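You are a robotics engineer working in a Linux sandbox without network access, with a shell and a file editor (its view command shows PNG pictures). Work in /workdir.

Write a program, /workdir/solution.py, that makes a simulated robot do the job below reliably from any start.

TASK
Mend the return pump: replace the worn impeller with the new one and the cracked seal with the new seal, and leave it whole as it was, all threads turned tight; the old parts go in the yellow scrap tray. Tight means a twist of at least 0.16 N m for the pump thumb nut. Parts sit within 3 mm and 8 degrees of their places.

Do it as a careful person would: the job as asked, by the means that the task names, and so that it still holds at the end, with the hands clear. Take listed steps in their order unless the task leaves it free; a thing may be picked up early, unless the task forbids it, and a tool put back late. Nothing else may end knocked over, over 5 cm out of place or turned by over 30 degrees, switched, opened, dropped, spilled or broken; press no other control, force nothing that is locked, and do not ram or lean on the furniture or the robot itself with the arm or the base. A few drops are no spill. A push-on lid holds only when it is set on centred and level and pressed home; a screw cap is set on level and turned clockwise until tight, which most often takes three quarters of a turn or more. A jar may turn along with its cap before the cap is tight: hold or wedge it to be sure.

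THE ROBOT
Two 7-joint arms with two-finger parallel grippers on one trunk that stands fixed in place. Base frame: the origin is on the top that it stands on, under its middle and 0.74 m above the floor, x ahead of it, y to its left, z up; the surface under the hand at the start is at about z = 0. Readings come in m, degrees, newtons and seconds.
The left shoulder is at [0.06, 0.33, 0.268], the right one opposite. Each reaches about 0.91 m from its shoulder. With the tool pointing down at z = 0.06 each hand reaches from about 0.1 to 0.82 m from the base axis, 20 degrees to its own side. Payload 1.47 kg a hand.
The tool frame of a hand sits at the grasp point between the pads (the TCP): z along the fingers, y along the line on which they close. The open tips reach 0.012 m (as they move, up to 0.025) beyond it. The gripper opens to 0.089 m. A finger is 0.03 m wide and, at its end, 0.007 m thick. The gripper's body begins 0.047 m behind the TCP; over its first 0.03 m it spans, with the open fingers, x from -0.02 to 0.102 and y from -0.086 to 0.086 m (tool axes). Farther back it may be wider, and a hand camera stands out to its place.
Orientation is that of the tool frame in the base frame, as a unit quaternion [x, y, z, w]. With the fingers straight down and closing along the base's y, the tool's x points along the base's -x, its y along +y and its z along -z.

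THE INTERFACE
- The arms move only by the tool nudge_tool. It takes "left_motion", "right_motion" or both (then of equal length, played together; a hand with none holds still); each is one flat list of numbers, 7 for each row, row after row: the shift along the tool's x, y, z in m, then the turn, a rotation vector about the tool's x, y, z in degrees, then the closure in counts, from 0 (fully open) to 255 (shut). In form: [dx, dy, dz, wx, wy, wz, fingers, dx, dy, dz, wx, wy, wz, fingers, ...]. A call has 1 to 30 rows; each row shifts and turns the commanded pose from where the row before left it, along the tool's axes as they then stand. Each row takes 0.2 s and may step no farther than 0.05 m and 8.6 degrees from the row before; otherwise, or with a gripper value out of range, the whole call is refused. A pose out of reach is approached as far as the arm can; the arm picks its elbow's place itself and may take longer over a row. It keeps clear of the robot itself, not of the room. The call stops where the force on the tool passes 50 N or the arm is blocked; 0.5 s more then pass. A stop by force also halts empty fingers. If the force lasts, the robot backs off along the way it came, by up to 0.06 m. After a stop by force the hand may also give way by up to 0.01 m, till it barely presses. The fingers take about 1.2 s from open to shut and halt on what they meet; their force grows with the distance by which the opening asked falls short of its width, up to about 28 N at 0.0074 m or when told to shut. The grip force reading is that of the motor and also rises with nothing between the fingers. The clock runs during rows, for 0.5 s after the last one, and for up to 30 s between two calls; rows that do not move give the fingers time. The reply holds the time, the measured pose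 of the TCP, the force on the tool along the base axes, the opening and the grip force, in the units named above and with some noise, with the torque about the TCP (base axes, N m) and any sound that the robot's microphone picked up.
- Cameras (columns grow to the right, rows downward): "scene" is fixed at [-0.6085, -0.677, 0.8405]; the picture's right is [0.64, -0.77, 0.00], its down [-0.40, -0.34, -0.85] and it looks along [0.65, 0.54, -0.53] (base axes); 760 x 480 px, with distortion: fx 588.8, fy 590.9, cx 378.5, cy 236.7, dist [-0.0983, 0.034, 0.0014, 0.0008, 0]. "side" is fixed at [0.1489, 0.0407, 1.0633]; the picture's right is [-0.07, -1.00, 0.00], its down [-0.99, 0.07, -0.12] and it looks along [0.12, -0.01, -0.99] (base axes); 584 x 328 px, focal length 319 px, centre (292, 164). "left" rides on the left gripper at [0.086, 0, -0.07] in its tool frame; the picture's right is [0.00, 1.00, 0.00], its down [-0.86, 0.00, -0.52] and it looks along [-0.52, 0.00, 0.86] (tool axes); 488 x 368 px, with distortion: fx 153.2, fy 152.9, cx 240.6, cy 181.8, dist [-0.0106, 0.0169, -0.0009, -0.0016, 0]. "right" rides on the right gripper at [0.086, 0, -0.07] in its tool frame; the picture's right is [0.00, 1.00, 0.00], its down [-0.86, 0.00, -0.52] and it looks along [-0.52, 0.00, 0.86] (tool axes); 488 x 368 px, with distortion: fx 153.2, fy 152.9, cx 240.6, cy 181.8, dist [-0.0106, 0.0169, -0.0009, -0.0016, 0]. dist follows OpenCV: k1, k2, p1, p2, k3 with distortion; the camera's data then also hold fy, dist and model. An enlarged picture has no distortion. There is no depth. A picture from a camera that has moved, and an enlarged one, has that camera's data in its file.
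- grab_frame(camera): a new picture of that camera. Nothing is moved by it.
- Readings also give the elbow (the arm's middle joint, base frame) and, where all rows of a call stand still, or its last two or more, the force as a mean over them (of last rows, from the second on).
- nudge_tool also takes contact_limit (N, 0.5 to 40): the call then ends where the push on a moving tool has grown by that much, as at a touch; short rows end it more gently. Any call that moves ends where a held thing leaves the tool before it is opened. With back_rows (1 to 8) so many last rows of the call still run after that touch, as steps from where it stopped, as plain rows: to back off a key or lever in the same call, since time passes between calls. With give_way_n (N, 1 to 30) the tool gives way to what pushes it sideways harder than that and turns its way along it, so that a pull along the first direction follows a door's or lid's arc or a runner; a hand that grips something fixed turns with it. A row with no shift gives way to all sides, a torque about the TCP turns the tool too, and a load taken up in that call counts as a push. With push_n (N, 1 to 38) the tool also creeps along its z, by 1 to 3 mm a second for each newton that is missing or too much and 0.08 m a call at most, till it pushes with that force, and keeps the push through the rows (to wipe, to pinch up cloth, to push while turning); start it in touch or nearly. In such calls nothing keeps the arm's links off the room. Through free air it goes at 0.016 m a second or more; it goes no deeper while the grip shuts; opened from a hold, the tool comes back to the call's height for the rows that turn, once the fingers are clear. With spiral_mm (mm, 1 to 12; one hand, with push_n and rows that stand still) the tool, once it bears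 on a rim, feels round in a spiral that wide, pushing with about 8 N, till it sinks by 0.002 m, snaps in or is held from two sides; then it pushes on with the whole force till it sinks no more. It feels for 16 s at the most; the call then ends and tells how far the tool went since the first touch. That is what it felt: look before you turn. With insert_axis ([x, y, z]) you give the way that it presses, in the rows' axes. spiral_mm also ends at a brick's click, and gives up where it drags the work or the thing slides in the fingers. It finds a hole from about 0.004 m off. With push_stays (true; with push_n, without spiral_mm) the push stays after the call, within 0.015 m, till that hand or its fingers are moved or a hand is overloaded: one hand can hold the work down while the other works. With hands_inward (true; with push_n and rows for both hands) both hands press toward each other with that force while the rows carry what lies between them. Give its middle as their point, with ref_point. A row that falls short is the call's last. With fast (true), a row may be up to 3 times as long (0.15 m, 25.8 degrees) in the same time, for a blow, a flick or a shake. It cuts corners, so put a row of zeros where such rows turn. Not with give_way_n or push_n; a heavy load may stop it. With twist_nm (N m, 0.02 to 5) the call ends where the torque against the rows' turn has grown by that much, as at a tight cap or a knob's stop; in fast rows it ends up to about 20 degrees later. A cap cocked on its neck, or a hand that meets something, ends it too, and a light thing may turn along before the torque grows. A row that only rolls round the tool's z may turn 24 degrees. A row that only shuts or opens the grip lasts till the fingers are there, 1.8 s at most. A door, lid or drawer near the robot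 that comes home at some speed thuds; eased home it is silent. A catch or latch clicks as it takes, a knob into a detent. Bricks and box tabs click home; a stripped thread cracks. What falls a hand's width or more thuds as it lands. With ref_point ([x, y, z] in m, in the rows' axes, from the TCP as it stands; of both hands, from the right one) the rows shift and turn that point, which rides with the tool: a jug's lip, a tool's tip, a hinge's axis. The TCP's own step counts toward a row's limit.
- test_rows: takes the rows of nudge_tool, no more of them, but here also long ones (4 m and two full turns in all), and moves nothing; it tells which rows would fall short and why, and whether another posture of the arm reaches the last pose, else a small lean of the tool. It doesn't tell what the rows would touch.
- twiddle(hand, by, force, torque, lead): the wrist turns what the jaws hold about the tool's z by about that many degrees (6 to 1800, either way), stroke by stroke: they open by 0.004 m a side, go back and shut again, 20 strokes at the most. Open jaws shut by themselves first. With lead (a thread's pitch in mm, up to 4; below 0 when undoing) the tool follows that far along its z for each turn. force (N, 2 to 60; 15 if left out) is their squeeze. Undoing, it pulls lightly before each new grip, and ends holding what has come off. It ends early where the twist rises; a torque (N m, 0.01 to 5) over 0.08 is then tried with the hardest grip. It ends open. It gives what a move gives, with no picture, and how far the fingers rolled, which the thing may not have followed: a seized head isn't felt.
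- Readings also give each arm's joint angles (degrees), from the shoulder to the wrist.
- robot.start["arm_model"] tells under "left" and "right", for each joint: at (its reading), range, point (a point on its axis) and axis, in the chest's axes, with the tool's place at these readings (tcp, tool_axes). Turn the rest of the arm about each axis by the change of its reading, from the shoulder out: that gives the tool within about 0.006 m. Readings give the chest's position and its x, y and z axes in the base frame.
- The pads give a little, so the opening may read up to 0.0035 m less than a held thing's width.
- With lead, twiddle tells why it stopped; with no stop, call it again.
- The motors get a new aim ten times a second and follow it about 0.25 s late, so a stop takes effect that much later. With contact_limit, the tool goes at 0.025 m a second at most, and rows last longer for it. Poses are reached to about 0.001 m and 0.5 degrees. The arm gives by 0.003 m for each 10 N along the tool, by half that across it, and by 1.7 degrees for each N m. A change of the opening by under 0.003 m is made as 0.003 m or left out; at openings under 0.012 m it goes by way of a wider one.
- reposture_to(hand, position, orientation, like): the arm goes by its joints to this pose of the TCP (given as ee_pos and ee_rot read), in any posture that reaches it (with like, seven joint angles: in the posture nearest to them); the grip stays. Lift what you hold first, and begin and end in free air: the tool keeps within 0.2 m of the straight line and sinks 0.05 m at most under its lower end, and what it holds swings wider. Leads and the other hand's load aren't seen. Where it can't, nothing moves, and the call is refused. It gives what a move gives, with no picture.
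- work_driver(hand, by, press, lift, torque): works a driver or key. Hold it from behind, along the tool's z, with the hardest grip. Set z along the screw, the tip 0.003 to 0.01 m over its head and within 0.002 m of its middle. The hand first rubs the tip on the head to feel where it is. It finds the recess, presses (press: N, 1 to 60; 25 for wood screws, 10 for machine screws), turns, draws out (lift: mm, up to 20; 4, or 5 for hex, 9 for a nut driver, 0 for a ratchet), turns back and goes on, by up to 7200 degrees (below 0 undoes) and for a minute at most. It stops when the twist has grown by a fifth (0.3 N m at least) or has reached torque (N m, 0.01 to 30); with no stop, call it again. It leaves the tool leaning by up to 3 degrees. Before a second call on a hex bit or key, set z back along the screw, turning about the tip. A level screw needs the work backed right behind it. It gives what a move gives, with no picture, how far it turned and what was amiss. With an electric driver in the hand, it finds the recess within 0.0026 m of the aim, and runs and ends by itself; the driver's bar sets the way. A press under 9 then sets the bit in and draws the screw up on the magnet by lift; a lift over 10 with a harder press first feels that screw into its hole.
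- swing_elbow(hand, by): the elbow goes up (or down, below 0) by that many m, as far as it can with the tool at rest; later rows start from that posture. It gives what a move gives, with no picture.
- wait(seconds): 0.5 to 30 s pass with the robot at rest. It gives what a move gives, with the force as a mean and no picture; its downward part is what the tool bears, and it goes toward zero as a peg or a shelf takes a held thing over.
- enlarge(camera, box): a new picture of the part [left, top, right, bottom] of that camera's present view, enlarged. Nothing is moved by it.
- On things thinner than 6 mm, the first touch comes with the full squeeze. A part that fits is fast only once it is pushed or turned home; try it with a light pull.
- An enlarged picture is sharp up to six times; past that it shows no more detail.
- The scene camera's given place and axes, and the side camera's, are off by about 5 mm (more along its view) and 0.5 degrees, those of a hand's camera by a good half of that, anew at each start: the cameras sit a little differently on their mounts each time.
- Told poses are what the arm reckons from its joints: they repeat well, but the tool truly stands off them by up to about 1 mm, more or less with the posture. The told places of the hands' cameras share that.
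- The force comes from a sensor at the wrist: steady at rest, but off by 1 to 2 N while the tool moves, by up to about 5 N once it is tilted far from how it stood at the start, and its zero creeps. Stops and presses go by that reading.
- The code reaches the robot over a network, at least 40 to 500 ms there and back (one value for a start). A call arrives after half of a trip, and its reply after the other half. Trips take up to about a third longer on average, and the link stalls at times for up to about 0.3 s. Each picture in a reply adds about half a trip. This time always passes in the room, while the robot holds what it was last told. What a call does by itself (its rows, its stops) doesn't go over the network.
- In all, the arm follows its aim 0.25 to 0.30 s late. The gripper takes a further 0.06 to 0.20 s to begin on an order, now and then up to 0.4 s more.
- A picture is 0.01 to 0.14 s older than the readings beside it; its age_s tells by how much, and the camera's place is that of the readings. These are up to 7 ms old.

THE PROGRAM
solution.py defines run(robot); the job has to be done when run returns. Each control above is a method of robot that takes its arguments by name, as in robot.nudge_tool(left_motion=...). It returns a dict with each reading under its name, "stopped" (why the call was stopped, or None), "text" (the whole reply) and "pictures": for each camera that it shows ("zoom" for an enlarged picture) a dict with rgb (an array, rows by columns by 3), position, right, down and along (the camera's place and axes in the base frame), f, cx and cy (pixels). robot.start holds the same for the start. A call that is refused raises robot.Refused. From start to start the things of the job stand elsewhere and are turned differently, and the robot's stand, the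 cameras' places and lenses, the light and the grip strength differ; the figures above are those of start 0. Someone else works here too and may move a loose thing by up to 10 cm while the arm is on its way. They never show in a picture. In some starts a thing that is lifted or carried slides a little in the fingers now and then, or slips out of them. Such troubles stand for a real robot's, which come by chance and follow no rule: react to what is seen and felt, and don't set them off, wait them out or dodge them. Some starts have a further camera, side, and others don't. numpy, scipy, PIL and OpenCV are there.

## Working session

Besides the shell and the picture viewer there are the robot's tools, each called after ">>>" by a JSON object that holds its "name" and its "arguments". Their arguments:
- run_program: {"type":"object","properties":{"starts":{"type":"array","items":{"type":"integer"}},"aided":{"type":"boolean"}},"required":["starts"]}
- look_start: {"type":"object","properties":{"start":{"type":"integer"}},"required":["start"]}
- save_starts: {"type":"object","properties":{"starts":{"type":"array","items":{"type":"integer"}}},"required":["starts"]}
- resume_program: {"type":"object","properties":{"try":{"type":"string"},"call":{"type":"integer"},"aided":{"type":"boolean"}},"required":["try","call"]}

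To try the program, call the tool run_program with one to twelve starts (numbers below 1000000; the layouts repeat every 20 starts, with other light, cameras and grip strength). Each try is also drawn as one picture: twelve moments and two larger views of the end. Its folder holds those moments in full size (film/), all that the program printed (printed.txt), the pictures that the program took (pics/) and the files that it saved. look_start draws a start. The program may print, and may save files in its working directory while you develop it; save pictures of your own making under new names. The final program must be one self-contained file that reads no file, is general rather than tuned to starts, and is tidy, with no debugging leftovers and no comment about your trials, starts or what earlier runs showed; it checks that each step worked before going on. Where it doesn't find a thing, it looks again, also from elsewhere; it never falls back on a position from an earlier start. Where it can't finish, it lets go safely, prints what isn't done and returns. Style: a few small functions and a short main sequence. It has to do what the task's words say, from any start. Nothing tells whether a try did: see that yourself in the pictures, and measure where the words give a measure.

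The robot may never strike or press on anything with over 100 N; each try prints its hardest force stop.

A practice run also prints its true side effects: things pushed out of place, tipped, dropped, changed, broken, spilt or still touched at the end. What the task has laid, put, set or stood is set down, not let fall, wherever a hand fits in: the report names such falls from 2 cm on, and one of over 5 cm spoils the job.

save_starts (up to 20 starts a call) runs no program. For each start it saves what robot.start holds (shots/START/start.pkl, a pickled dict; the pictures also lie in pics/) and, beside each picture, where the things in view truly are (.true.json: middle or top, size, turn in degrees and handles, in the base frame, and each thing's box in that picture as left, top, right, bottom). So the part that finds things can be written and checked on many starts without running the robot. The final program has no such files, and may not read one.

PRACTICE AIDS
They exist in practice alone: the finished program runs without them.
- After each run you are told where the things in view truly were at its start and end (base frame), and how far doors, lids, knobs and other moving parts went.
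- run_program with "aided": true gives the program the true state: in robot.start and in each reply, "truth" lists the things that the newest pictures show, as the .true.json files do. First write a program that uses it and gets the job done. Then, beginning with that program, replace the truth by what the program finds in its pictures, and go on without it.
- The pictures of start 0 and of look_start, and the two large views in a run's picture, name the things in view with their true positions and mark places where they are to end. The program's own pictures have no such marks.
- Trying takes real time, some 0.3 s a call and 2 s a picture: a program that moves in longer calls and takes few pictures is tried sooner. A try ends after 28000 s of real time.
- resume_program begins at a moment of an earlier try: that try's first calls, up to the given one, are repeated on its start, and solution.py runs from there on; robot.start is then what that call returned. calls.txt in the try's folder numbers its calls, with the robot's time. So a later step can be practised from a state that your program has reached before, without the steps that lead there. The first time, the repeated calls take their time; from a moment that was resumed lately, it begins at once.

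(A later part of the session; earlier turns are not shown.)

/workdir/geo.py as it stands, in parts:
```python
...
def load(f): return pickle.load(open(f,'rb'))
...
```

```bash
cd /workdir; cat src/d_bench.py src/e_find.py
```

```text
# ---------------------------------------------------------------- the parts

# The tool's pose in a part's own axes, the width that it grips and the opening that it comes with.
Hold = namedtuple("Hold", "tcp axes width opening")


def hold_at(tips, lean, yaw, width, opening):
    axes = turn("y", lean) @ pointing_down(yaw)
    return Hold(np.array(tips) - TIP_REACH * axes[:, 2], axes, width, opening)


NUT_HOLDS = [hold_at([0, 0, -0.0115], 0, 0, 0.024, 0.031)]
COVER_HOLDS = [hold_at([0, 0, 0.008], 0, yaw, 0.03, 0.044) for yaw in (90, -90)]
IMPELLER_HOLDS = [hold_at([0, 0, -0.0125 + abs(lean) * 0.0002], lean, 0, 0.037, 0.05) for lean in (0, 15, -15, 28, -28)]
SEAL_HOLDS = [hold_at([0.021, 0, -0.0013], 7, yaw, 0.009, 0.018) for yaw in (90, -90)]

# Where a fallen part can be taken: round pieces of it (middle, axis, width), in its own axes.
NUT_HANDLES = [((0, 0, -0.0055), UP, 0.024)]
IMPELLER_HANDLES = [((0, 0, -0.007), UP, 0.037)]
COVER_HANDLES = [((0, 0, 0.015), UP, 0.03), ((0, -0.047, -0.012), toward(90), 0.018),
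                 ((0.048, 0, -0.013), UP, 0.018), ((-0.048, 0, -0.013), UP, 0.018)]
SEAL_HANDLES = [(0.022 * toward(angle), toward(angle + 90), 0.008) for angle in range(0, 360, 30)]


FINGER_POINTS = 42


@cache
def outline(gap):
    """Points on the outside of the fingers, then of the gripper's body and the wrist, in the tool's axes."""
    fingers = [(x, side * (gap / 2 + thick), z) for x in (-0.015, 0, 0.015) for side in (-1, 1)
               for thick, z in ((0, 0.025), (0.007, 0.025), (0, 0.012), (0.013, 0.012), (0, -0.005), (0.016, -0.005), (0.035, -0.03))]
    body = [(x, y, -0.047) for x in np.linspace(-0.03, 0.11, 8) for y in np.linspace(-0.07, 0.07, 7)]
    wrist = [0.05 * toward(angle) - z * UP for angle in range(0, 360, 60) for z in (0.1, 0.18, WRIST_LENGTH)]
    return np.array(fingers + body + wrist)


class Part:
    """A part of the pump. It has no pose while it is carried; while it is lost, its pose is a guess."""

    def __init__(self, name, shape, holds, handles, see=None):
        self.name, self.shape, self.holds, self.handles, self.see = name, shape, holds, handles, see
        self.pose, self.seated, self.lost, self.tried = None, False, False, []

    def middle(self):
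        return self.pose[0] + self.pose[1] @ self.shape.middle

    def bottom(self):
        return self.middle()[2] - self.shape.depth(self.pose[1])

    def bounds(self):
        """An upright cylinder round the part: middle, radius and top."""
        points = (self.shape.rim - self.shape.middle) @ self.pose[1].T
        return self.middle(), np.hypot(points[:, 0], points[:, 1]).max(), self.middle()[2] + points[:, 2].max()

    def stands(self):
        return tilt_of(self.pose[1]) < 1

    def place(self, pose):
        """Note a measured pose; a part that is all but upright is taken to be so."""
        origin, axes = pose
        if self.shape is SEAL and axes[2, 2] < 0:
            axes = axes @ turn("x", 180)
        self.pose, self.lost = (origin, turn("z", heading(axes[:, 0])) if tilt_of(axes) < 7 else axes), False

    def alike(self, pose):
        """The poses that are the same as this one for the part."""
        return [(pose[0], pose[1] @ turn("z", spin)) for spin in range(0, 1 if self.shape is COVER else 360, 15)]

    def any_holds(self):
        """Holds for the part as it lies: the jaws close level across a handle, the tool leaning either way."""
        origin, axes = self.pose
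        for (middle, axis, width), lean, aside in product(self.handles, range(-30, 61, 15), (0, -0.006, 0.006)):
            axis, opening = axes @ axis, width + 0.012
            for yaw in heading(axis) + np.arange(0, 360, 180 if abs(axis[2]) < 0.96 else 30):
                tool = pointing_down(yaw) @ turn("y", lean)
                tips = origin + axes @ middle + tool @ [aside, 0, 0.0015 if self.shape is SEAL else 0.007]
                tips[2] = max(tips[2], 0.001 + 0.015 * abs(tool[2, 0]))
                hold = Hold(axes.T @ (tips - TIP_REACH * tool[:, 2] - origin), axes.T @ tool, width, opening)
                if self.shape is SEAL:
                    fits = lean == aside == 0 and abs(axis[2]) < 0.2 and tips[2] > origin[2] - 0.005
                else:
                    fits = self.shape.distance(hold.tcp + outline(opening) @ hold.axes.T).min() > 0.002
                if fits:
                    yield hold

    def rightings(self, hold):
        """Axes that the part may be turned to in this hold: upright, or as near as turning about the jaws gets it."""
        turned = [self.pose[1] @ rotmat(np.radians(angle) * hold.axes[:, 1]) for angle in range(-90, 91, 15)]
        return [np.eye(3)] + sorted(turned, key=tilt_of)[:3]


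# ---------------------------------------------------------------- the workplace

class Bench:
    """Both arms and what is known of the table. One arm works while the other one rests."""

    def __init__(self, robot):
        self.arms = [Arm(robot, side) for side in SHOULDERS]
        self.nuts = [Part("thumb nut", NUT, NUT_HOLDS, NUT_HANDLES, see_nut) for _ in range(2)]
        self.cover = Part("cover", COVER, COVER_HOLDS, COVER_HANDLES, see_ears)
        self.new_impeller = Part("new impeller", IMPELLER, IMPELLER_HOLDS, IMPELLER_HANDLES, see_impeller)
        self.old_impeller = Part("worn impeller", IMPELLER, IMPELLER_HOLDS, IMPELLER_HANDLES)
        self.new_seal = Part("new seal", SEAL, SEAL_HOLDS, SEAL_HANDLES, see_seal)
        self.old_seal = Part("cracked seal", SEAL, SEAL_HOLDS, SEAL_HANDLES)
        self.parts = [*self.nuts, self.cover, self.old_impeller, self.old_seal, self.new_impeller, self.new_seal]
        self.survey = self.heights = self.studs = self.tray = self.tray_along = None
        self.cover_turn = 0

    def pump(self, z):
        return at(self.studs.mean(axis=0), z)

    def seat(self, part):
        """The part's pose in the pump, as the arm at work has measured it."""
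        axes = turn("z", heading(self.studs[1] - self.studs[0]) + self.cover_turn)
        if part in self.nuts:
            return self.studs[self.nuts.index(part)], axes
        return self.pump({COVER: EAR_TOP, IMPELLER: IMPELLER_TOP, SEAL: SEAL_SEAT}[part.shape]), axes

    def off_tray(self, p):
        """How far these points are outside the tray's rim, seen from above."""
        return (abs((p - self.tray) @ turn("z", heading(self.tray_along)))[..., :2] - TRAY_HALF).max(axis=-1)

    def over_tray(self, p):
        return self.off_tray(p) < -TRAY_WALL

    def in_pump_body(self, p, well=0.0):
        """Which points lie in the pump's body, outside a well of this radius."""
        radius = np.linalg.norm((p - self.pump(0))[..., :2], axis=-1)
        return (radius >= well) & (radius < 0.032) & (p[..., 2] < SEAL_SEAT - 0.007)

    def in_tray(self, part):
        return self.over_tray(part.middle()) and part.bottom() < 0.016

    def able(self):
        return [arm for arm in self.arms if arm.studs is not None] or self.arms

    def handiest(self, p):
        """The arms, first the one that is better placed for p."""
        return sorted(self.able(), key=lambda arm: abs(apart(p, arm.shoulder) - 0.45))

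    def rest(self, but=None):
        for arm in self.arms * 2:
            if arm is not but:
                arm.rest()

    def use(self, arm, p=None):
        """Bring this arm in high over the pump, or over p, in an easy posture."""
        self.rest(but=arm)
        if arm.studs is not None:
            self.studs = arm.studs
        arm.rise(SURVEY_Z - 0.04)
        p = self.pump(0) if p is None else p
        if not any(arm.jump(arm.over(arm.upright(p + back * toward(arm.bearing(p))), SURVEY_Z, 0.36)) for back in (0, -0.1, -0.2)):
            raise Trouble(f"the {arm.side} arm cannot come to the work")
        return arm

    def views(self, p, radius, stations):
        """Pictures of p, one by one, with either arm from these stations (roll, z) over it."""
        for arm in self.handiest(p):
            self.use(arm, p).fingers(FULL_GAP)
            tall = any(self.headroom(arm.over(arm.upright(p, roll), TRAVEL_Z, 0.3), FULL_GAP) < 0.03 for roll in range(-120, 121, 60))
            for roll, z in stations:
                pose = arm.over(arm.upright(p, roll), max(z, 0.3 * tall), 0.3)
                if arm.can_reach([pose]):
                    arm.go(pose)
                    view = arm.look(p, radius)
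                    if view.shows(p):
                        yield view

    def look_round(self, stations):
        """Survey the table with each hand camera; stations are (x, y, yaw) for the right arm."""
        views = []
        for arm in self.arms[::-1]:
            self.rest(but=arm)
            arm.rise(SURVEY_Z - 0.04)
            arm.fingers(FULL_GAP)
            for x, y, yaw in stations:
                if arm.jump((np.array([x, y * arm.sign, SURVEY_Z]), pointing_down(yaw * arm.sign))):
                    views.append(arm.look())
        return Survey(views, stations)

    def loose(self, but):
        return [part.bounds() for part in self.parts if not (part.pose is None or part.seated or part.lost or part is but)]

    def obstacles(self, but):
        """Upright cylinders (middle, radius, top) that the gripper should keep clear of."""
        closed = self.cover.seated
        found = ROBOT_POSTS + [(self.pump(0), 0.036, 0.133 if closed else 0.083), (self.pump(0), 0.08, 0.03)]
        found += [(stud, 0.013 if closed else 0.005, NUT_TOP if closed else STUD_TOP) for stud in self.studs]
        return found + self.loose(but)

    def headroom(self, pose, gap):
        """How far the gripper stays over the tall things on the table."""
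        points = pose[0] + outline(gap) @ pose[1].T
        return (points[:, 2] - self.survey.value_at(self.heights, points)).min()

    def crowding(self, pose, hold, obstacles):
        """0 for a pose with room round the gripper, more the closer it comes to things."""
        points = pose[0] + outline(hold.opening) @ pose[1].T
        gaps = [np.maximum(np.hypot(*(points[:, :2] - middle[:2]).T) - radius, points[:, 2] - top).min()
                for middle, radius, top in obstacles]
        off = self.off_tray(points)
        wall = np.maximum(-off - TRAY_WALL if off[:FINGER_POINTS].mean() < 0 else off, points[:, 2] - TRAY_RIM).min()
        gaps += [wall + 0.01, self.headroom(pose, hold.opening) + 0.01, points[FINGER_POINTS:, 2].min()]
        return float(np.sum(np.maximum(1 - np.array(gaps) / 0.02, 0) ** 2) + 10 * (wall < 0.002))

    def free_spots(self, part, most=2):
        """Places for putting a part by on the bare table, handy to the pump."""
        survey, pump = self.survey, self.pump(0)
        points, room = survey.points[::3, ::3], survey.room[::3, ::3] - part.shape.radius
        for middle, radius, top in self.obstacles(part) + [(self.tray, 0.09, TRAY_RIM)]:
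            keep_off = radius + min(0.5 * top, 0.06) + part.shape.radius
            room = np.minimum(room, np.linalg.norm(points - at(middle, 0), axis=-1) - keep_off)
        way = np.array([survey.value_at(self.heights, pump + t * (points - pump)) for t in np.linspace(0, 1, 40)])
        reach = np.linalg.norm(points - at(self.handiest(pump)[0].shoulder, 0), axis=-1)
        score = 8 * np.minimum(room, 0.04) - np.linalg.norm(points - pump, axis=-1) - 2 * np.maximum(abs(reach - 0.48) - 0.12, 0)
        fit = (room > 0.012) & (way.max(axis=0) == 0) & (points[..., 0] > 0.1)
        return peaks(np.where(fit, score, -9), points, -8, 0.05, most)

    def parking(self, part, stances=(np.eye(3),), spots=None):
        """Poses for a part on the bare table, or on these spots, at every heading."""
        return [part.shape.lying(spot, turn("z", h) @ axes)
                for spot in spots or self.free_spots(part) for axes in stances for h in range(0, 360, 15)]

    def ranked(self, arm, part, hold, poses, upright):
        """The best of a part's poses for this arm and hold, with their costs."""
        def cost(pose, tool):
            again = sum(np.linalg.norm(tool[0] - p) + 0.02 * np.linalg.norm(rotvec(tool[1].T @ axes)) < 0.01 for p, axes in part.tried)
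            return (arm.strain(tool) + 5 * (1 + tool[1][2, 2]) + self.crowding(tool, hold, obstacles) + 5 * again
                    + upright * tilt_of(pose[1]) / 5)

        obstacles, tools = self.obstacles(part), [placed(pose, hold) for pose in poses]
        return sorted(((cost(pose, tool), pose) for pose, tool in zip(poses, tools) if arm.strain(tool) < np.inf),
                      key=lambda option: option[0])[:8]

    def plan(self, part, holds, sources, targets):
        """The easiest arm, hold, source and target for a move; targets gives the poses for a hold. The arm is brought in."""
        plans, ways = [], [(self.ranked(arm, part, hold, sources, False), arm, hold) for arm, hold in product(self.able(), holds)]
        for picks, arm, hold in sorted((way for way in ways if way[0]), key=lambda way: way[0][0][0])[:70]:
            puts = self.ranked(arm, part, hold, targets(hold), part.see is not None)
            plans += [(cost + more, arm, hold, source, target) for (cost, source), (more, target) in product(picks, puts)]
        present, reached = None, {}
        for cost, arm, hold, *ends in sorted(plans, key=lambda plan: plan[0]):
            keys = [(id(arm), id(hold), id(end)) for end in ends]
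            for key, end in zip(keys, ends):
                if key not in reached and all(reached.get(k, True) for k in keys):
                    present = arm if arm is present else self.use(arm)
                    reached[key] = arm.can_reach([arm.over(placed(end, hold)), placed(end, hold)], hold.opening)
            if all(reached.get(key) for key in keys):
                present = arm if arm is present else self.use(arm)
                note("plan", part.name, arm.side, round(cost, 2), "tests", len(reached), [(placed(e, hold)[0].round(3).tolist(), round(arm.wrist_of(placed(e, hold))[1]), round(tilt_of(-placed(e, hold)[1])), round(tilt_of(e[1])), round(self.crowding(placed(e, hold), hold, self.obstacles(part)), 2)) for e in ends])  #D
                return arm, hold, *ends
        raise Trouble(f"neither arm has a way to move the {part.name}")


# ---------------------------------------------------------------- finding things

def find_pump(bench):
    """The tops of the two thumb nuts, or None."""
    for guess in bench.survey.pumps():
        arm = bench.use(bench.handiest(guess)[0], guess)
        nuts = find_hole_pair(arm.look(guess, 0.09), guess, 0.08, NUT_HOLE)
        if nuts is not None:
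            return nuts
    return None


def find_everything(bench):
    for stations in SURVEYS:
        bench.survey = bench.look_round(stations)
        found = [next(iter(bench.survey.patches(*patch)), None) for patch in (SEAL_PATCH, IMPELLER_PATCH, TRAY_PATCH)]
        bench.studs = find_pump(bench)
        note("found", found, bench.studs)  #D
        if all(place is not None for place in found + [bench.studs]):
            bench.new_seal.pose, bench.new_impeller.pose = (found[0], np.eye(3)), (at(found[1], IMPELLER_HEIGHT), np.eye(3))
            bench.tray, bench.tray_along = found[2], found[2] - bench.pump(0)
            bench.heights = bench.survey.heights(zip([bench.pump(0)] + found, (0.12, 0.15, 0.06, 0.13)))
            return
    raise Trouble("the pump, the spares or the tray are not to be seen")


def calibrate(bench, arm):
    """Look at the nuts from all round: this tells the studs' places and the camera's mount. Returns the views."""
    bench.use(arm)
    middle, sights = bench.pump(NUT_TOP), []
    for roll, z in ((0, SURVEY_Z), (-110, 0.2), (-40, 0.175), (40, 0.175), (110, 0.2)):
        pose = arm.over(arm.upright(middle, roll), z, 0.3)
        if arm.can_reach([pose]):
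            arm.go(pose)
            view = arm.look(middle, 0.07)
            nuts = find_hole_pair(view, middle, 0.075, NUT_HOLE)
            if nuts is not None:
                sights.append((view, view.pixels(np.array(sorted(nuts, key=lambda p: apart(p, bench.studs[0]))))))

    def misses(x):
        arm.mount[:], studs = x[:6], x[6:].reshape(2, 2)
        seen = np.array([view.on_level(pixels, NUT_TOP)[:, :2] for view, pixels in sights])
        return np.r_[(seen - studs).ravel() / 0.0002, x[:3] / 0.003, x[3:6] / 0.005, (apart(*studs) - STUD_SPAN) / 0.0001]

    if len(sights) >= 3:
        fit = least_squares(misses, np.r_[np.zeros(6), bench.studs[:, :2].ravel()], x_scale=0.001, loss="soft_l1")
        note("calibrated", arm.side, len(sights), (fit.x * 1000).round(1), abs(fit.fun).max().round(1))  #D
        if np.sum(abs(misses(fit.x)) > 4) <= 2 * (len(sights) > 3):
            arm.studs = bench.studs = np.c_[fit.x[6:].reshape(2, 2), [NUT_TOP] * 2]
            return [view for view, _ in sights]
    arm.mount[:] = 0
    return []


def get_ready(bench):
    find_everything(bench)
    views = [view for arm in bench.arms for view in calibrate(bench, arm)]
    if not views:
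        raise Trouble("the pump cannot be measured")
    origin, axes = bench.seat(bench.cover)
    sides = sum(COVER.match(v, v.edges(2), np.array([origin] * 2), axes @ turn("z", [[0], [180]])) for v in views)
    note("outlet", sides / len(views), heading(axes[:, 0]))  #D
    bench.cover_turn += 180 * int(np.argmax(sides))
    for part in (*bench.nuts, bench.cover, bench.old_impeller, bench.old_seal):
        part.pose, part.seated = bench.seat(part), True


def look_at_tray(bench):
    """Note where the tray stands now; returns the picture."""
    for view in bench.views(bench.tray, 0.2, [(0, SURVEY_Z), (-120, 0.26), (120, 0.26)]):
        seen = see_tray(view, bench.tray, 0.12)
        note("tray", seen)  #D
        if seen is not None:
            bench.tray, along = seen[0], toward(seen[1])
            bench.tray_along = along if along @ bench.tray_along > 0 else -along
            return view
    raise Trouble("the tray is not to be seen")


def seen_in_tray(bench, part):
    """Whether something hides the tray's yellow floor where the part should lie."""
    view, points = look_at_tray(bench), grid(part.middle(), 0.03, 0.001)
    _, green, blue = np.moveaxis(np.log(view.sample(view.rgb, points) + 6), 2, 0)
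    hidden = np.mean((green - blue < 0.6 * np.percentile(green - blue, 70)) & bench.over_tray(points))
    note("in tray", part.name, round(hidden, 2))  #D
    return bench.in_tray(part) and hidden > 0.12


def sight(bench, arm, part, reaches=(0.03, 0.13)):
    """Look for an upright part where it was, then farther round; notes its pose and tells how far that changed."""
    (before, axes), part.lost = part.pose, True
    for half in reaches:
        seen = part.see(arm.look(before, half + part.shape.radius), before, half)
        if seen is not None and seen.ndim == 2:
            axes, seen = turn("z", wrap(heading(seen[1] - seen[0]) - heading(axes[:, 0]), 180)) @ axes, seen.mean(axis=0)
        note("sight", part.name, half, None if seen is None else ((seen - before) * 1000).round(1))  #D
        if seen is not None and (apart(seen, before) < 0.015 or all(apart(seen, p) > r for p, r, _ in bench.obstacles(part))):
            part.place((seen, axes))
            return apart(seen, before)
    raise Trouble(f"the {part.name} is not to be seen where it was")


def look_closely(bench, part, guess):
    """Fit a part's shape to pictures from all round a place; returns how well it fits, and the pose."""
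    if bench.in_pump_body(guess):
        return 0, None
    stations = [(roll, max(TRAVEL_Z, guess[2] + 0.11)) for roll in (-120, 0, 120)]
    views = list(islice(bench.views(guess, part.shape.radius + 0.04, stations), 3))
    if len(views) < 2:
        return 0, None
    pose, score = part.shape.fit(views, guess)
    note("fit", part.name, "guess", guess.round(3), len(views), "score %.2f" % score, (pose[0] + pose[1] @ part.shape.middle).round(3), round(tilt_of(pose[1])))  #D
    return score * (not bench.in_pump_body(pose[0] + part.shape.rim @ pose[1].T, 0.014).any()), pose


def locate(bench, part):
    """Find a lost part, however it lies: where it should be, else where something new has turned up, else on the pump."""
    score, pose = look_closely(bench, part, part.middle())
    if score < CLEAR_FIT:
        known = [(p, radius + 0.012) for p, radius, _ in ROBOT_POSTS + bench.loose(part)] + [(bench.pump(0), 0.04)]
        guesses = bench.look_round(bench.survey.stations).arrivals(bench.survey, min(part.shape.radius + 0.003, 0.04), known)
        for guess in guesses[:3] + [at(bench.seat(part)[0], bench.seat(part)[0][2] + 0.005)]:
            if score < CLEAR_FIT:
                score, pose = max((score, pose), look_closely(bench, part, guess), key=lambda fit: fit[0])
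    if score < FAIR_FIT:
        raise Trouble(f"the {part.name} is nowhere to be seen")
    part.place(pose)
    offset = pose[0] - bench.seat(part)[0]
    in_seat = part.stands() and np.hypot(*offset[:2]) < 0.0035 and abs(offset[2]) < 0.009
    part.seated = in_seat and (part.seated or part.shape is SEAL)
```

```bash
cd /workdir; cat src/f_steps.py src/z_dev.py src/t_torque.py; cat resume.sh /tmp/p.py
```

```text
# ---------------------------------------------------------------- handling

def holds(arm, hold):
    return arm.gap() > 0.002 and abs(arm.gap() - hold.width) < 0.0065


def check_hold(arm, part, hold):
    if not holds(arm, hold):
        part.lost = True
        raise Trouble(f"the {part.name} is not in the fingers")


def reach_down(arm, part, pose):
    """Bring the open fingers down round a part; at a flat ring, down to what it lies on."""
    part.tried.append(pose)
    arm.settle(raised(pose, 0.018))
    extra = 0.003 * (part.shape is SEAL)
    if arm.touch(raised(pose, -extra), 4) > 0.003 + extra:
        part.lost = not part.seated
        raise Trouble(f"something is in the way of the fingers at the {part.name}")


def reach_for(arm, part, hold, pose):
    arm.fingers(hold.opening)
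    arm.go(arm.over(pose))
    arm.go(raised(pose, 0.045), 0.03)
    if arm.touch(raised(pose, 0.02), 4, 0.005) > 0.003:
        part.lost = not part.seated
        raise Trouble(f"something is in the way over the {part.name}")
    reach_down(arm, part, pose)


def grip(arm, part, hold, gap=0):
    arm.fingers(gap)
    check_hold(arm, part, hold)


def lift(arm, part, hold):
    part.lost = True
    arm.go(raised(arm.aim, 0.012), 0.004)
    check_hold(arm, part, hold)
    arm.load, part.pose, part.seated, part.tried = (part, hold), None, False, []
    arm.go(raised(arm.aim, 0.035), 0.012)
    arm.rise()
    check_hold(arm, part, hold)


def pick_up(arm, part, hold, pose):
    reach_for(arm, part, hold, pose)
    grip(arm, part, hold)
    lift(arm, part, hold)


def carry(arm, pose, height):
    """Bring the hand with its load to this height over a pose."""
    arm.go(arm.over(pose), 0.025)
    arm.go(raised(pose, height), 0.02)
    check_hold(arm, *arm.load)


def release(arm, target):
    """Open the fingers on a part that should now have this pose."""
    (part, hold), arm.load = arm.load, None
    part.pose, part.lost = target, True
    arm.fingers(hold.opening)


def withdraw(arm):
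    arm.go(raised(arm.aim, 0.02), 0.01)
    arm.rise()


def set_down(arm, target):
    """Lower the load until it rests in this pose, and let go."""
    pose = placed(target, arm.load[1])
    carry(arm, pose, 0.025)
    left = arm.touch(raised(pose, -0.01)) - 0.01
    note("set down", round(left, 4))  #D
    if not -0.008 < left < 0.015:
        raise Trouble(f"there is no bare place for the {arm.load[0].name}")
    release(arm, target)
    withdraw(arm)


def seat_poses(bench, part):
    """The poses that a part may have in the pump; for a seal, those that leave the fingers clear of the studs."""
    origin, axes = bench.seat(part)
    if part.shape is SEAL:
        return [(origin, axes @ turn("z", side + spin)) for side in (90, -90) for spin in (0, 15, -15, 30, -30)]
    return part.alike((origin, axes))


def pull_seal(arm, seal, hold, seat):
    """The spigot leaves the fingers little of the ring's wall: lay it beside its seat and take it deeper."""
    reach_for(arm, seal, hold, placed(seat, hold))
    grip(arm, seal, hold, 0.007)
    seal.lost, aside = True, placed((seat[0] + 0.012 * seat[1][:, 0], seat[1]), hold)
    arm.go(raised(arm.aim, 0.007), 0.004)
    arm.go(raised(aside, 0.008), 0.006)
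    arm.touch(aside)
    arm.fingers(hold.opening)
    arm.touch(raised(aside, -0.005))
    grip(arm, seal, hold)
    lift(arm, seal, hold)


def move(bench, part, targets):
    """Take a part from its seat or from wherever it lies, and set it down; targets gives the poses for a hold."""
    ways, sources = (part.holds, seat_poses(bench, part)) if part.seated else (list(part.any_holds()), [part.pose])
    arm, hold, source, target = bench.plan(part, ways, sources, targets)
    if not part.seated:
        pick_up(arm, part, hold, placed(source, hold))
    elif part.shape is SEAL:
        pull_seal(arm, part, hold, (bench.seat(part)[0], source[1]))
    else:
        pick_up(arm, part, hold, placed((bench.seat(part)[0] + 0.0015 * UP, source[1]), hold))
    set_down(arm, target)
    return arm


def stand_up(bench, part):
    """See to it that a loose part stands upright at a known place where it is easy to take."""
    for _ in range(6):
        if part.lost:
            locate(bench, part)
        if part.stands() and part.bottom() < 0.03 and not bench.in_tray(part) and len(part.tried) < 2:
            return
        spots = bench.free_spots(part, 3)
        move(bench, part, lambda hold: bench.parking(part, part.rightings(hold), spots))
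    raise Trouble(f"the {part.name} does not stand up")


def take_loose(bench, part, targets):
    """Pick a part up from the table so that it can go on to one of the targets; returns arm, hold and target."""
    for _ in range(4):
        stand_up(bench, part)
        arm, hold, source, target = bench.plan(part, part.holds, part.alike(part.pose), lambda _: targets)
        spin = part.pose[1].T @ source[1]
        arm.fingers(hold.opening)
        arm.go(arm.over(placed(source, hold)))
        if sight(bench, arm, part) < 0.015:
            arm.go(raised(placed((part.pose[0], part.pose[1] @ spin), hold), 0.05))
            if sight(bench, arm, part) < 0.01:
                reach_down(arm, part, placed((part.pose[0], part.pose[1] @ spin), hold))
                grip(arm, part, hold)
                lift(arm, part, hold)
                return arm, hold, target
    raise Trouble(f"the {part.name} does not stay in one place")


def held_offset(arm):
    """How far the load is seen to sit off the place that its hold gives it, or None."""
    (tcp, axes), (part, hold) = arm.pose(), arm.load
    expected = tcp - axes @ hold.axes.T @ hold.tcp
    seen = part.see(arm.look(expected, part.shape.radius + 0.012), expected, 0.012)
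    note("held", part.name, None if seen is None else ((seen.reshape(-1, 3).mean(axis=0) - expected) * 1000).round(1))  #D
    return None if seen is None else seen - expected


def feel_home(arm, pose, force):
    """Lower the load into its seat, feeling round for that if it bears on the rim."""
    left = arm.touch(raised(pose, -0.004)) - 0.004
    note("home", arm.load[0].name, round(left, 4))  #D
    if left > 0.0025:
        arm.follow([arm.aim] * 3, push_n=force, spiral_mm=5, insert_axis=(arm.aim[1].T @ -UP).tolist())
        left = arm.touch(raised((at(arm.aim[0], pose[0][2]), pose[1]), -0.004)) - 0.004
        note("home after spiral", round(left, 4))  #D
    check_hold(arm, *arm.load)
    if left > 0.0025:
        raise Trouble(f"the {arm.load[0].name} does not go home")


def get_rid_of_load(bench, arm):
    """Put a held part by on the table, or failing that on whatever is under it."""
    part, hold = arm.load
    try:
        check_hold(arm, part, hold)
        arm.rise()
        spots = bench.parking(part, [np.eye(3), arm.aim[1] @ hold.axes.T], bench.free_spots(part, 3))
        for _, spot in bench.ranked(arm, part, hold, spots, True):
            if arm.can_reach([arm.over(placed(spot, hold)), placed(spot, hold)]):
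                return set_down(arm, spot)
    except Trouble as trouble:
        print("Trouble:", trouble)
    if holds(arm, hold):
        arm.touch((at(arm.aim[0], TIP_REACH), arm.aim[1]), 4, 0.005)
    return release(arm, part.shape.lying(at(arm.aim[0], 0), np.eye(3)))


def back_off(bench):
    """After a mishap: set down what is still held, open the fingers and come up clear of the work."""
    for arm in bench.arms:
        if arm.load:
            get_rid_of_load(bench, arm)
        if not arm.resting:
            arm.fingers(arm.gap() + 0.007 * (arm.gap_asked < 0.008))
            arm.rise()


# ---------------------------------------------------------------- threads

def roll(arm, degrees, **limits):
    """Turn the hand about its fingers; returns why it stopped, or None."""
    p, axes = arm.aim
    return arm.follow([(p, axes @ turn("z", a)) for a in np.linspace(0, degrees, 11)[1:]], **limits)


def next_stroke(arm, hold, pose, turned):
    """Let go of a nut and turn back to the pose, following the nut along its thread."""
    arm.fingers(hold.opening)
    back = np.sign(turned) * ((np.sign(turned) * (yaw_of(arm.aim[1]) - yaw_of(pose[1])) - 45) % 360 - 315)
    roll(arm, back)
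    arm.settle(raised(pose, -THREAD * np.clip(turned / THREAD_TURN, -1, 1)))


def run_nut_up(arm, nut, hold, pose):
    """Undo a nut stroke by stroke, until it follows a light pull."""
    for turned in -STROKE * np.arange(1, 16):
        grip(arm, nut, hold)
        roll(arm, -STROKE)
        if turned < -THREAD_TURN and arm.touch(raised(arm.aim, 0.008), 6) > -0.002:
            return
        next_stroke(arm, hold, pose, turned)
    raise Trouble("a thumb nut does not come off")


def run_nut_down(arm, nut, hold, pose):
    """Run a nut most of the way down in quick strokes, on to its seat with a feel for the twist, and nip it up."""
    quick = True
    for turned in STROKE * np.arange(1, 18):
        grip(arm, nut, hold)
        if quick:
            quick = not roll(arm, STROKE, twist_nm=TIGHT / 2) and turned + 2 * STROKE < THREAD_TURN
        elif "torque asked" in arm.twiddle(STROKE, torque=TIGHT) and turned > THREAD_TURN:
            for _ in range(2):
                arm.twiddle(25, torque=FIRM)
            return arm.fingers(hold.opening)
        next_stroke(arm, hold, pose, turned)
    raise Trouble("a thumb nut does not come tight")


# ---------------------------------------------------------------- taking apart

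def remove_nut(bench, nut):
    if nut.lost:
        locate(bench, nut)
    if nut.seated:
        arm, hold, _, spot = bench.plan(nut, nut.holds, nut.alike(bench.seat(nut)), lambda _: bench.parking(nut))
        pose = arm.upright(bench.seat(nut)[0] + hold.tcp, STROKE / 2)
        reach_for(arm, nut, hold, pose)
        run_nut_up(arm, nut, hold, pose)
        lift(arm, nut, hold)
        set_down(arm, spot)
        sight(bench, arm, nut)
    stand_up(bench, nut)


def remove_cover(bench, cover):
    if cover.lost:
        locate(bench, cover)
    if cover.seated:
        sight(bench, move(bench, cover, lambda _: bench.parking(cover)), cover)
    stand_up(bench, cover)


def tray_poses(bench, part):
    """Poses for an old part at its end of the tray."""
    spot = at(bench.tray, TRAY_FLOOR) + bench.tray_along * (-0.038 if part.shape is SEAL else 0.035)
    leans = [np.eye(3)] + [rotmat(np.radians(lean) * toward(way)) for lean in (12, 24) for way in range(0, 360, 90)]
    return bench.parking(part, [lean @ part.pose[1] for lean in leans], [spot])


def scrap(bench, part):
    for _ in range(4):
        if seen_in_tray(bench, part):
            part.lost = False
        if part.lost:
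            locate(bench, part)
        if bench.in_tray(part):
            return
        move(bench, part, lambda _: tray_poses(bench, part))
    raise Trouble(f"the {part.name} does not stay in the tray")


# ---------------------------------------------------------------- putting together

def check_seated(bench, arm, part, slack):
    part.pose = bench.seat(part)
    if sight(bench, arm, part, [0.008]) > slack:
        part.lost = True
        raise Trouble(f"the {part.name} is not down in its place")
    part.seated = True


def fit_seal(bench, seal):
    arm, hold, target = take_loose(bench, seal, seat_poses(bench, seal))
    seat = bench.seat(seal)[0]
    pose = placed((seat, target[1] @ turn("y", -3)), hold)
    carry(arm, pose, 0.02)
    offset = held_offset(arm)
    if offset is not None:
        pose = pose[0] - at(offset, 0), pose[1]
    arm.settle(raised(pose, 0.009))
    arm.touch(raised(pose, -0.004))
    note("seal touch", round(arm.pose()[0][2] - pose[0][2], 4))  #D
    release(arm, bench.seat(seal))
    arm.go(raised(arm.aim, 0.025), 0.01)
    arm.fingers(2 * SEAL_RADIUS - 0.007)
    press = seat + (0.0025 + TIP_REACH) * UP, pointing_down(yaw_of(pose[1]))
    arm.settle(raised(press, 0.012))
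    left = arm.touch(raised(press, -0.008), 10, 0.002) - 0.008
    note("seal press", round(left, 4))  #D
    arm.go(raised(press, 0.06))
    if left > 0.0015:
        raise Trouble("the new seal does not go home")
    check_seated(bench, arm, seal, 0.004)


def fit_impeller(bench, impeller):
    arm, hold, target = take_loose(bench, impeller, seat_poses(bench, impeller))
    pose = placed((bench.seat(impeller)[0], target[1]), hold)
    carry(arm, pose, 0.055)
    held_offset(arm)  #D
    arm.settle(raised(pose, 0.045))
    feel_home(arm, pose, 10)
    release(arm, bench.seat(impeller))
    withdraw(arm)
    check_seated(bench, arm, impeller, 0.0025)


def fit_cover(bench, cover):
    arm, hold, _ = take_loose(bench, cover, [bench.seat(cover)])
    pose = placed(bench.seat(cover), hold)
    carry(arm, pose, 0.05)
    ears = held_offset(arm)
    if ears is not None:
        twist = wrap(heading(ears[1] - ears[0]) - heading((arm.pose()[1] @ hold.axes.T)[:, 0]), 180)
        pose = pose[0] - at(ears.mean(axis=0), 0), turn("z", -twist) @ pose[1]
        note("twist", round(twist, 1))  #D
    arm.settle(raised(pose, 0.042))
    feel_home(arm, pose, 10)
    release(arm, bench.seat(cover))
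    cover.seated, cover.lost = True, False
    withdraw(arm)


def fit_nut(bench, nut):
    remove_nut(bench, nut)
    arm, hold, _ = take_loose(bench, nut, seat_poses(bench, nut))
    pose = arm.upright(bench.seat(nut)[0] + hold.tcp + THREAD * UP, -STROKE / 2)
    carry(arm, pose, 0.02)
    held_offset(arm)  #D
    arm.settle(raised(pose, 0.01))
    feel_home(arm, pose, 8)
    arm.load, nut.pose, nut.seated, nut.lost = None, bench.seat(nut), True, False
    run_nut_down(arm, nut, hold, pose)
    withdraw(arm)
    check_seated(bench, arm, nut, 0.0013)


# ---------------------------------------------------------------- the job

def steps(bench):
    first, second = bench.nuts
    return [("find the pump and the spares", lambda bench, _: get_ready(bench), None),
            ("undo the first nut", remove_nut, first),
            ("undo the second nut", remove_nut, second),
            ("take the cover off", remove_cover, bench.cover),
            ("scrap the worn impeller", scrap, bench.old_impeller),
            ("scrap the cracked seal", scrap, bench.old_seal),
            ("fit the new seal", fit_seal, bench.new_seal),
            ("fit the new impeller", fit_impeller, bench.new_impeller),
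            ("fit the cover", fit_cover, bench.cover),
            ("tighten the first nut", fit_nut, first),
            ("tighten the second nut", fit_nut, second)]


def attempt(robot, action, *args):
    """Whether the action went through."""
    try:
        action(*args)
    except (Trouble, robot.Refused) as trouble:
        print("Trouble:", trouble)
        note("TROUBLE", trouble)  #D
        return False
    return True


def run(robot):
    bench = Bench(robot)
    todo, tries = steps(bench), 0
    todo = checkpoint(robot, bench, todo)  #D
    while todo and tries < MOST_TRIES:
        if attempt(robot, todo[0][1], bench, todo[0][2]):
            todo, tries = todo[1:], 0
        else:
            tries += 1
            attempt(robot, back_off, bench)
        checkpoint(robot, bench, todo)  #D
    attempt(robot, bench.rest)
    print("Not done: " + ", ".join(step[0] for step in todo) if todo else "The pump is mended.")


# ---- development wrapper
import time as _time, traceback as _tb
np.set_printoptions(suppress=True, linewidth=200)
_log = open("log.txt", "w") if __name__ != "offline" else None
def note(*a): print("#", *a, file=_log, flush=True)
class _Spy:
    def __init__(s, robot):
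        s.r, s.start, s.Refused, s.n, s.T = robot, robot.start, robot.Refused, 0, {}
        s.last = {}; s.truth(robot.start)
    def truth(s, o):
        for t in o.get("truth") or []:
            if t["name"] in ("pump leaflet",): continue
            s.last[t["name"]] = t
            c = t.get("centre", t.get("top")); key = (tuple(c), t.get("tilt"))
            old = s.T.setdefault(t["name"], [])
            if key not in old:
                old.append(key); del old[:-3 if "nut" in t["name"] else -1]
                print("   T", t["name"], c, t.get("yaw"), t.get("tilt"), file=_log)
    def __getattr__(s, name):
        f = getattr(s.r, name)
        def call(**k):
            s.n += 1
            args = {a: (len(v) // 7 if "motion" in a else np.round(v, 3).tolist() if isinstance(v, list) else v) for a, v in k.items() if a not in ("orientation", "like", "box")}
            try: o = f(**k)
            except s.Refused as e:
                print(s.n, name, args, "REFUSED", str(e)[:200], file=_log, flush=True); raise
            h = k.get("hand") or k.get("camera") or ("left" if "left_motion" in k else "right")
            extra = [l for l in o["text"].split("\n") if not l.startswith(("left", "right", "chest", "clock"))]
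            if name == "test_rows":
                print(s.n, "test", h, o["text"][:160].replace("\n", " ") if "fall short" in o["text"] else "ok", file=_log, flush=True)
            elif name in ("enlarge", "grab_frame"): print(s.n, "pic", h, file=_log, flush=True)
            else:
                for a in ("left_motion", "right_motion", "hand", "position"): args.pop(a, None)
                print(s.n, name[:3], h[0], "t", o["clock"], o[h + "_ee_pos"], "F", o[h + "_force"], "gap", o[h + "_finger_gap"], o[h + "_grasp_force"], "q", [round(q) for q in o[h + "_joint angles"]], args or "", [e[:150] for e in extra] or "", file=_log, flush=True)
            s.truth(o)
            return o
        return call
import pickle as _pk, zlib as _zl, base64 as _b64
_RESUME = globals().get("_RESUME")
def _copy(o, d):
    for k, v in d.items(): setattr(o, k, v)
def checkpoint(robot, bench, todo):
    global _RESUME
    if _RESUME:
        d = _pk.loads(_zl.decompress(_b64.b64decode(_RESUME))); _RESUME = None
        todo = todo[[t[0] for t in todo].index(d["name"]):]
        for o, e in zip(bench.arms + bench.parts, d["objects"]): _copy(o, e)
        _copy(bench, d["bench"]); views = []
        for png, e in d["views"]:
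            v = View(dict(e, rgb=cv2.imdecode(png, 1)), bench.arms[e["arm"]].mount); views.append(v)
        bench.survey = Survey(views, d["stations"]); robot.n = d["n"]
    if not todo: return todo
    note("STEP", todo[0][0], "after call", robot.n)
    if bench.survey is not None:
        plain = lambda o, *no: {k: v for k, v in vars(o).items() if k not in no}
        d = dict(name=todo[0][0], n=robot.n, objects=[plain(a, "robot", "reply", "load") for a in bench.arms] + [{k: v for k, v in vars(p).items() if k in ("pose", "seated", "lost", "tried")} for p in bench.parts],
                 bench={k: v for k, v in vars(bench).items() if k not in ("arms", "parts", "nuts", "survey", "robot") and not isinstance(v, (Part, Arm))}, stations=bench.survey.stations,
                 views=[(cv2.imencode(".jpg", v.rgb.astype(np.uint8), [1, 95])[1], dict(f=v.f, cx=v.centre[0], cy=v.centre[1], position=v.place, right=v.axes[:, 0], down=v.axes[:, 1], along=v.axes[:, 2], arm=int(v.mount is bench.arms[1].mount))) for v in bench.survey.views])
        open("state_%d.txt" % robot.n, "w").write(_b64.b64encode(_zl.compress(_pk.dumps(d))).decode())
    return todo
_run = run
def run(robot):
    t = _time.time()
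    try: _run(_Spy(robot))
    except Exception:
        note("EXC", _tb.format_exc())
        print(_tb.format_exc().strip().split("\n")[-1])
    note("wall", round(_time.time() - t))


def steps(bench, _steps=steps):
    def measure(bench, nut):
        arm, hold, _, spot = bench.plan(nut, nut.holds, nut.alike(bench.seat(nut)), lambda _: bench.parking(nut))
        pose = arm.upright(bench.seat(nut)[0] + hold.tcp, 0)
        reach_for(arm, nut, hold, pose)
        yaw = lambda: [t["yaw"] for t in arm.reply.get("truth", []) if "nut" in t["name"] and apart(t["centre"], pose[0]) < 0.01]
        out = yaw()
        for by, tq in ((-60, 1.0), (90, 0.1), (30, 0.16), (30, 0.16), (30, 0.22), (30, 0.3)):
            grip(arm, nut, hold)
            arm.twiddle(by, torque=tq); out += yaw()
            arm.fingers(hold.opening); arm.settle(pose)
        note("MEASURE left at, then undone, 0.1, 0.16, 0.16, 0.22, 0.3:", [int(wrap(out[0] - y)) for y in out[1:]])
        withdraw(arm)
    return _steps(bench) + [("measure", measure, bench.nuts[0]), ("measure", measure, bench.nuts[1])]
#!/bin/bash
# resume.sh run call [extra source]
cd /workdir; (echo "_RESUME = '$(cat runs/$1/state_$2.txt)'"; cat $3 /dev/null) > /tmp/res.py; ./build.sh /tmp/res.py
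import re
def sub(f,a,b):
    s=open(f).read(); assert s.count(a)==1,(f,a,s.count(a)); open(f,'w').write(s.replace(a,b))
```

```bash
cd /workdir; cat src/off.py src/o_table.py mont.py; ls runs/036* | head -40; ls shots | head -30; python3 - <<'E'
import json,glob
for s in range(20):
    fs=glob.glob(f'shots/{s}/**/*scene*.true.json',recursive=True)
    if not fs: continue
    d=json.load(open(fs[0]))
    th=d if isinstance(d,list) else d.get('things',d)
    print(s,[(t['name'][:14],[round(x,2) for x in t.get('centre',t.get('top'))[:2]]) for t in th if 'nut' not in t['name']])
E
```

```text
import json,glob,sys,os
sys.path.insert(0,'/workdir')
from mont import mont
def note(*a): pass
for n in os.environ.get('PARTS','a_base b_arm c_see c_shape').split(): exec(open('/workdir/src/%s.py'%n).read())
def pic(f,mount=None):
    d=json.load(open(f[:-4]+'.json')); d['rgb']=cv2.imread(f)[...,::-1]
    v=View(d,np.zeros(6) if mount is None else mount); v.name=f; return v
def pics(run,mount=None): return [pic(f,mount) for f in sorted(glob.glob(run+'/pics/*zoom.png'))]
def truth(s):
    T={}
    for f in glob.glob(f'/workdir/shots/{s%20}/pics/*.true.json'):
        for t in json.load(open(f))['things']:
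            T.setdefault(t['name'],set()).add(tuple(t.get('centre',t.get('top'))))
    return {k:np.array(sorted(v)) for k,v in T.items()}
def closeups(run):
    L=[l for l in open(run+'/log.txt') if l.startswith('# CLOSE')]
    F=sorted(glob.glob(run+'/pics/*zoom.png'))[-len(L):]; M=json.load(open(run+'/mounts.json')); out={}
    for f,l in zip(F,L):
        out.setdefault((l.split('[')[0][8:-1],tuple(json.loads(l[l.index('['):l.index(']')+1]))),[]).append(pic(f,np.array(M[l.split()[-1]])))
    return out
def shape_of(name): return NUT if 'nut' in name else COVER if 'cover' in name else SEAL if 'seal' in name else IMPELLER
def overlay(v,shape,pose,scale=.5):
    im=cv2.imread(v.name); k=np.argmax(shape.EYES@((v.camera()[0]-pose[0])@pose[1]))
    for u in v.pixels(pose[0]+shape.contours[k][shape.visible[k]]@pose[1].T): cv2.circle(im,(int(u[0]),int(u[1])),2,(0,255,0),-1)
    return cv2.resize(im,None,fx=scale,fy=scale,interpolation=cv2.INTER_AREA)
exec(open('/workdir/src/off.py').read())
for run in sys.argv[1:]:
    V=pics(run)[:4]; S=Survey(V,None); out=[]
    seen=np.array([v.shows(S.points) for v in V])
    light=np.array([cv2.GaussianBlur(v.sample(v.light,S.points),(0,0),1) for v in V])
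    for k in (0,1):
        g=np.tanh(np.gradient(light,axis=k+1)/0.03)*seen
        prof=g.sum(axis=(0,2-k))/(seen.sum(axis=(0,2-k))+60)
        t=S.points[:,0,0] if k==0 else S.points[0,:,1]
        pk=[(round(t[i],3),round(prof[i],2)) for i in range(1,len(t)-1) if abs(prof[i])>0.22 and abs(prof[i])>=abs(prof[max(i-3,0):i+4]).max()]
        out.append(' '.join('%.2f:%.2f'%p for p in pk))
    print(run.split('start')[1],' X ',out[0],'  Y ',out[1])
import cv2,numpy as np,sys
def mont(ims,cols,labels=None):
    h=max(i.shape[0] for i in ims); w=max(i.shape[1] for i in ims)
    rows=(len(ims)+cols-1)//cols
    out=np.zeros((rows*h,cols*w,3),np.uint8)
    for k,i in enumerate(ims):
        i=i.copy()
        if i.ndim==2: i=cv2.cvtColor(i,cv2.COLOR_GRAY2BGR)
        if labels: cv2.putText(i,str(labels[k]),(4,18),0,0.6,(0,255,255),2)
        out[k//cols*h:k//cols*h+i.shape[0],k%cols*w:k%cols*w+i.shape[1]]=i
    return out
if __name__=='__main__':
    out=sys.argv[1]; cols=int(sys.argv[2]); sc=float(sys.argv[3]); fs=sys.argv[4:]
    ims=[cv2.resize(cv2.imread(f),None,fx=sc,fy=sc,interpolation=cv2.INTER_AREA if sc<1 else cv2.INTER_CUBIC) for f in fs]
    cv2.imwrite(out,mont(ims,cols,[f.split('/')[-1][:-4] if 'shots' not in f else f.split('/')[1] for f in fs]))
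runs/036_start11:
calls.txt
film
film.png
log.txt
pics
printed.txt
solution.py
state_118.txt
state_191.txt
state_215.txt
state_344.txt
state_382.txt
state_412.txt
state_439.txt
state_465.txt
state_481.txt
state_50.txt
state_600.txt
state_680.txt
state_723.txt

runs/036_start14:
calls.txt
film
film.png
log.txt
pics
printed.txt
solution.py
state_121.txt
state_199.txt
state_222.txt
state_255.txt
state_274.txt
state_324.txt
state_356.txt
state_424.txt
state_480.txt
state_50.txt
0
1
10
11
12
13
14
15
16
17
18
19
2
3
4
5
6
7
8
9
0 [('new seal', [0.27, -0.35]), ('new impeller', [0.27, -0.05]), ('pump cover', [0.2, -0.03]), ('svc scrap', [0.19, 0.19]), ('pump leaflet', [0.56, 0.04]), ('spares board', [0.26, -0.32])]
1 [('new seal', [0.31, -0.26]), ('new impeller', [0.35, 0.09]), ('pump cover', [0.2, 0.07]), ('svc scrap', [0.28, 0.32]), ('pump leaflet', [0.57, -0.01]), ('yellow scrap t', [0.28, 0.32]), ('spares board', [0.31, -0.22])]
2 [('new seal', [0.2, -0.36]), ('new impeller', [0.12, -0.13]), ('pump cover', [0.1, -0.03]), ('svc scrap', [0.21, 0.28]), ('pump leaflet', [0.45, -0.1]), ('spares board', [0.22, -0.32])]
3 [('new seal', [0.33, -0.18]), ('new impeller', [0.2, -0.22]), ('pump cover', [0.2, 0.07]), ('svc scrap', [0.39, 0.33]), ('pump leaflet', [0.58, -0.0]), ('spares board', [0.33, -0.14]), ('yellow scrap t', [0.39, 0.33])]
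4 [('new seal', [0.19, -0.27]), ('new impeller', [0.24, 0.05]), ('pump cover', [0.15, 0.07]), ('svc scrap', [0.22, 0.32]), ('pump leaflet', [0.48, 0.08]), ('yellow scrap t', [0.22, 0.32])]
5 [('new seal', [0.21, -0.13]), ('new impeller', [0.2, -0.28]), ('pump cover', [0.15, 0.12]), ('svc scrap', [0.28, 0.33]), ('yellow scrap t', [0.28, 0.33]), ('pump leaflet', [0.5, -0.0]), ('spares board', [0.19, -0.1])]
6 [('new seal', [0.22, -0.41]), ('new impeller', [0.36, -0.21]), ('pump cover', [0.2, -0.08]), ('svc scrap', [0.28, 0.2]), ('pump leaflet', [0.58, -0.14]), ('yellow scrap t', [0.28, 0.2]), ('spares board', [0.23, -0.37])]
7 [('new seal', [0.28, -0.28]), ('new impeller', [0.32, 0.05]), ('pump cover', [0.2, 0.07]), ('svc scrap', [0.38, 0.24]), ('yellow scrap t', [0.38, 0.24]), ('pump leaflet', [0.59, -0.01]), ('spares board', [0.3, -0.24])]
8 [('new seal', [0.27, -0.3]), ('new impeller', [0.28, -0.44]), ('pump cover', [0.15, -0.08]), ('cracked seal', [0.16, -0.08]), ('svc scrap', [0.22, 0.1]), ('pump leaflet', [0.45, -0.0]), ('spares board', [0.25, -0.26]), ('yellow scrap t', [0.22, 0.1])]
9 [('new seal', [0.27, -0.22]), ('new impeller', [0.16, -0.14]), ('pump cover', [0.15, 0.07]), ('svc scrap', [0.26, 0.34]), ('pump leaflet', [0.47, -0.06]), ('yellow scrap t', [0.26, 0.34]), ('spares board', [0.27, -0.18])]
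10 [('new seal', [0.34, -0.32]), ('new impeller', [0.08, -0.18]), ('pump cover', [0.2, -0.03]), ('svc scrap', [0.23, 0.28]), ('pump leaflet', [0.57, -0.04]), ('spares board', [0.34, -0.28]), ('yellow scrap t', [0.23, 0.28])]
11 [('new seal', [0.22, -0.23]), ('new impeller', [0.22, -0.03]), ('pump cover', [0.15, 0.02]), ('svc scrap', [0.2, 0.25]), ('pump leaflet', [0.48, 0.1]), ('spares board', [0.21, -0.19]), ('yellow scrap t', [0.2, 0.25])]
12 [('new seal', [0.34, -0.27]), ('new impeller', [0.16, -0.26]), ('pump cover', [0.2, -0.08]), ('svc scrap', [0.2, 0.2]), ('spares board', [0.35, -0.23]), ('pump leaflet', [0.57, -0.08])]
13 [('new seal', [0.36, -0.09]), ('new impeller', [0.46, -0.12]), ('pump cover', [0.57, 0.1]), ('svc scrap', [0.81, 0.07]), ('spares board', [0.39, -0.07]), ('pump leaflet', [0.65, -0.27])]
14 [('new seal', [0.24, -0.27]), ('new impeller', [0.13, -0.09]), ('pump cover', [0.15, 0.07]), ('svc scrap', [0.19, 0.31]), ('pump leaflet', [0.45, 0.06]), ('spares board', [0.24, -0.23]), ('yellow scrap t', [0.19, 0.31])]
15 [('new seal', [0.33, -0.08]), ('new impeller', [0.12, -0.19]), ('pump cover', [0.2, 0.17]), ('svc scrap', [0.34, 0.38]), ('pump leaflet', [0.54, 0.24]), ('yellow scrap t', [0.34, 0.38]), ('spares board', [0.33, -0.04])]
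16 [('new seal', [0.31, -0.15]), ('new impeller', [0.38, -0.25]), ('pump cover', [0.2, 0.07]), ('svc scrap', [0.28, 0.26]), ('spares board', [0.32, -0.11]), ('pump leaflet', [0.54, 0.2]), ('yellow scrap t', [0.28, 0.26])]
17 [('new seal', [0.14, -0.22]), ('new impeller', [0.35, -0.24]), ('pump cover', [0.15, 0.07]), ('svc scrap', [0.22, 0.33]), ('pump leaflet', [0.49, 0.09]), ('yellow scrap t', [0.22, 0.33]), ('spares board', [0.15, -0.18])]
18 [('new seal', [0.26, -0.22]), ('new impeller', [0.06, -0.09]), ('pump cover', [0.15, 0.07]), ('svc scrap', [0.21, 0.32]), ('pump leaflet', [0.47, 0.18]), ('spares board', [0.27, -0.18]), ('yellow scrap t', [0.21, 0.32])]
19 [('new seal', [0.39, -0.31]), ('new impeller', [0.09, -0.17]), ('pump cover', [0.2, -0.03]), ('svc scrap', [0.26, 0.27]), ('pump leaflet', [0.55, 0.08]), ('spares board', [0.37, -0.27]), ('yellow scrap t', [0.26, 0.27])]
```

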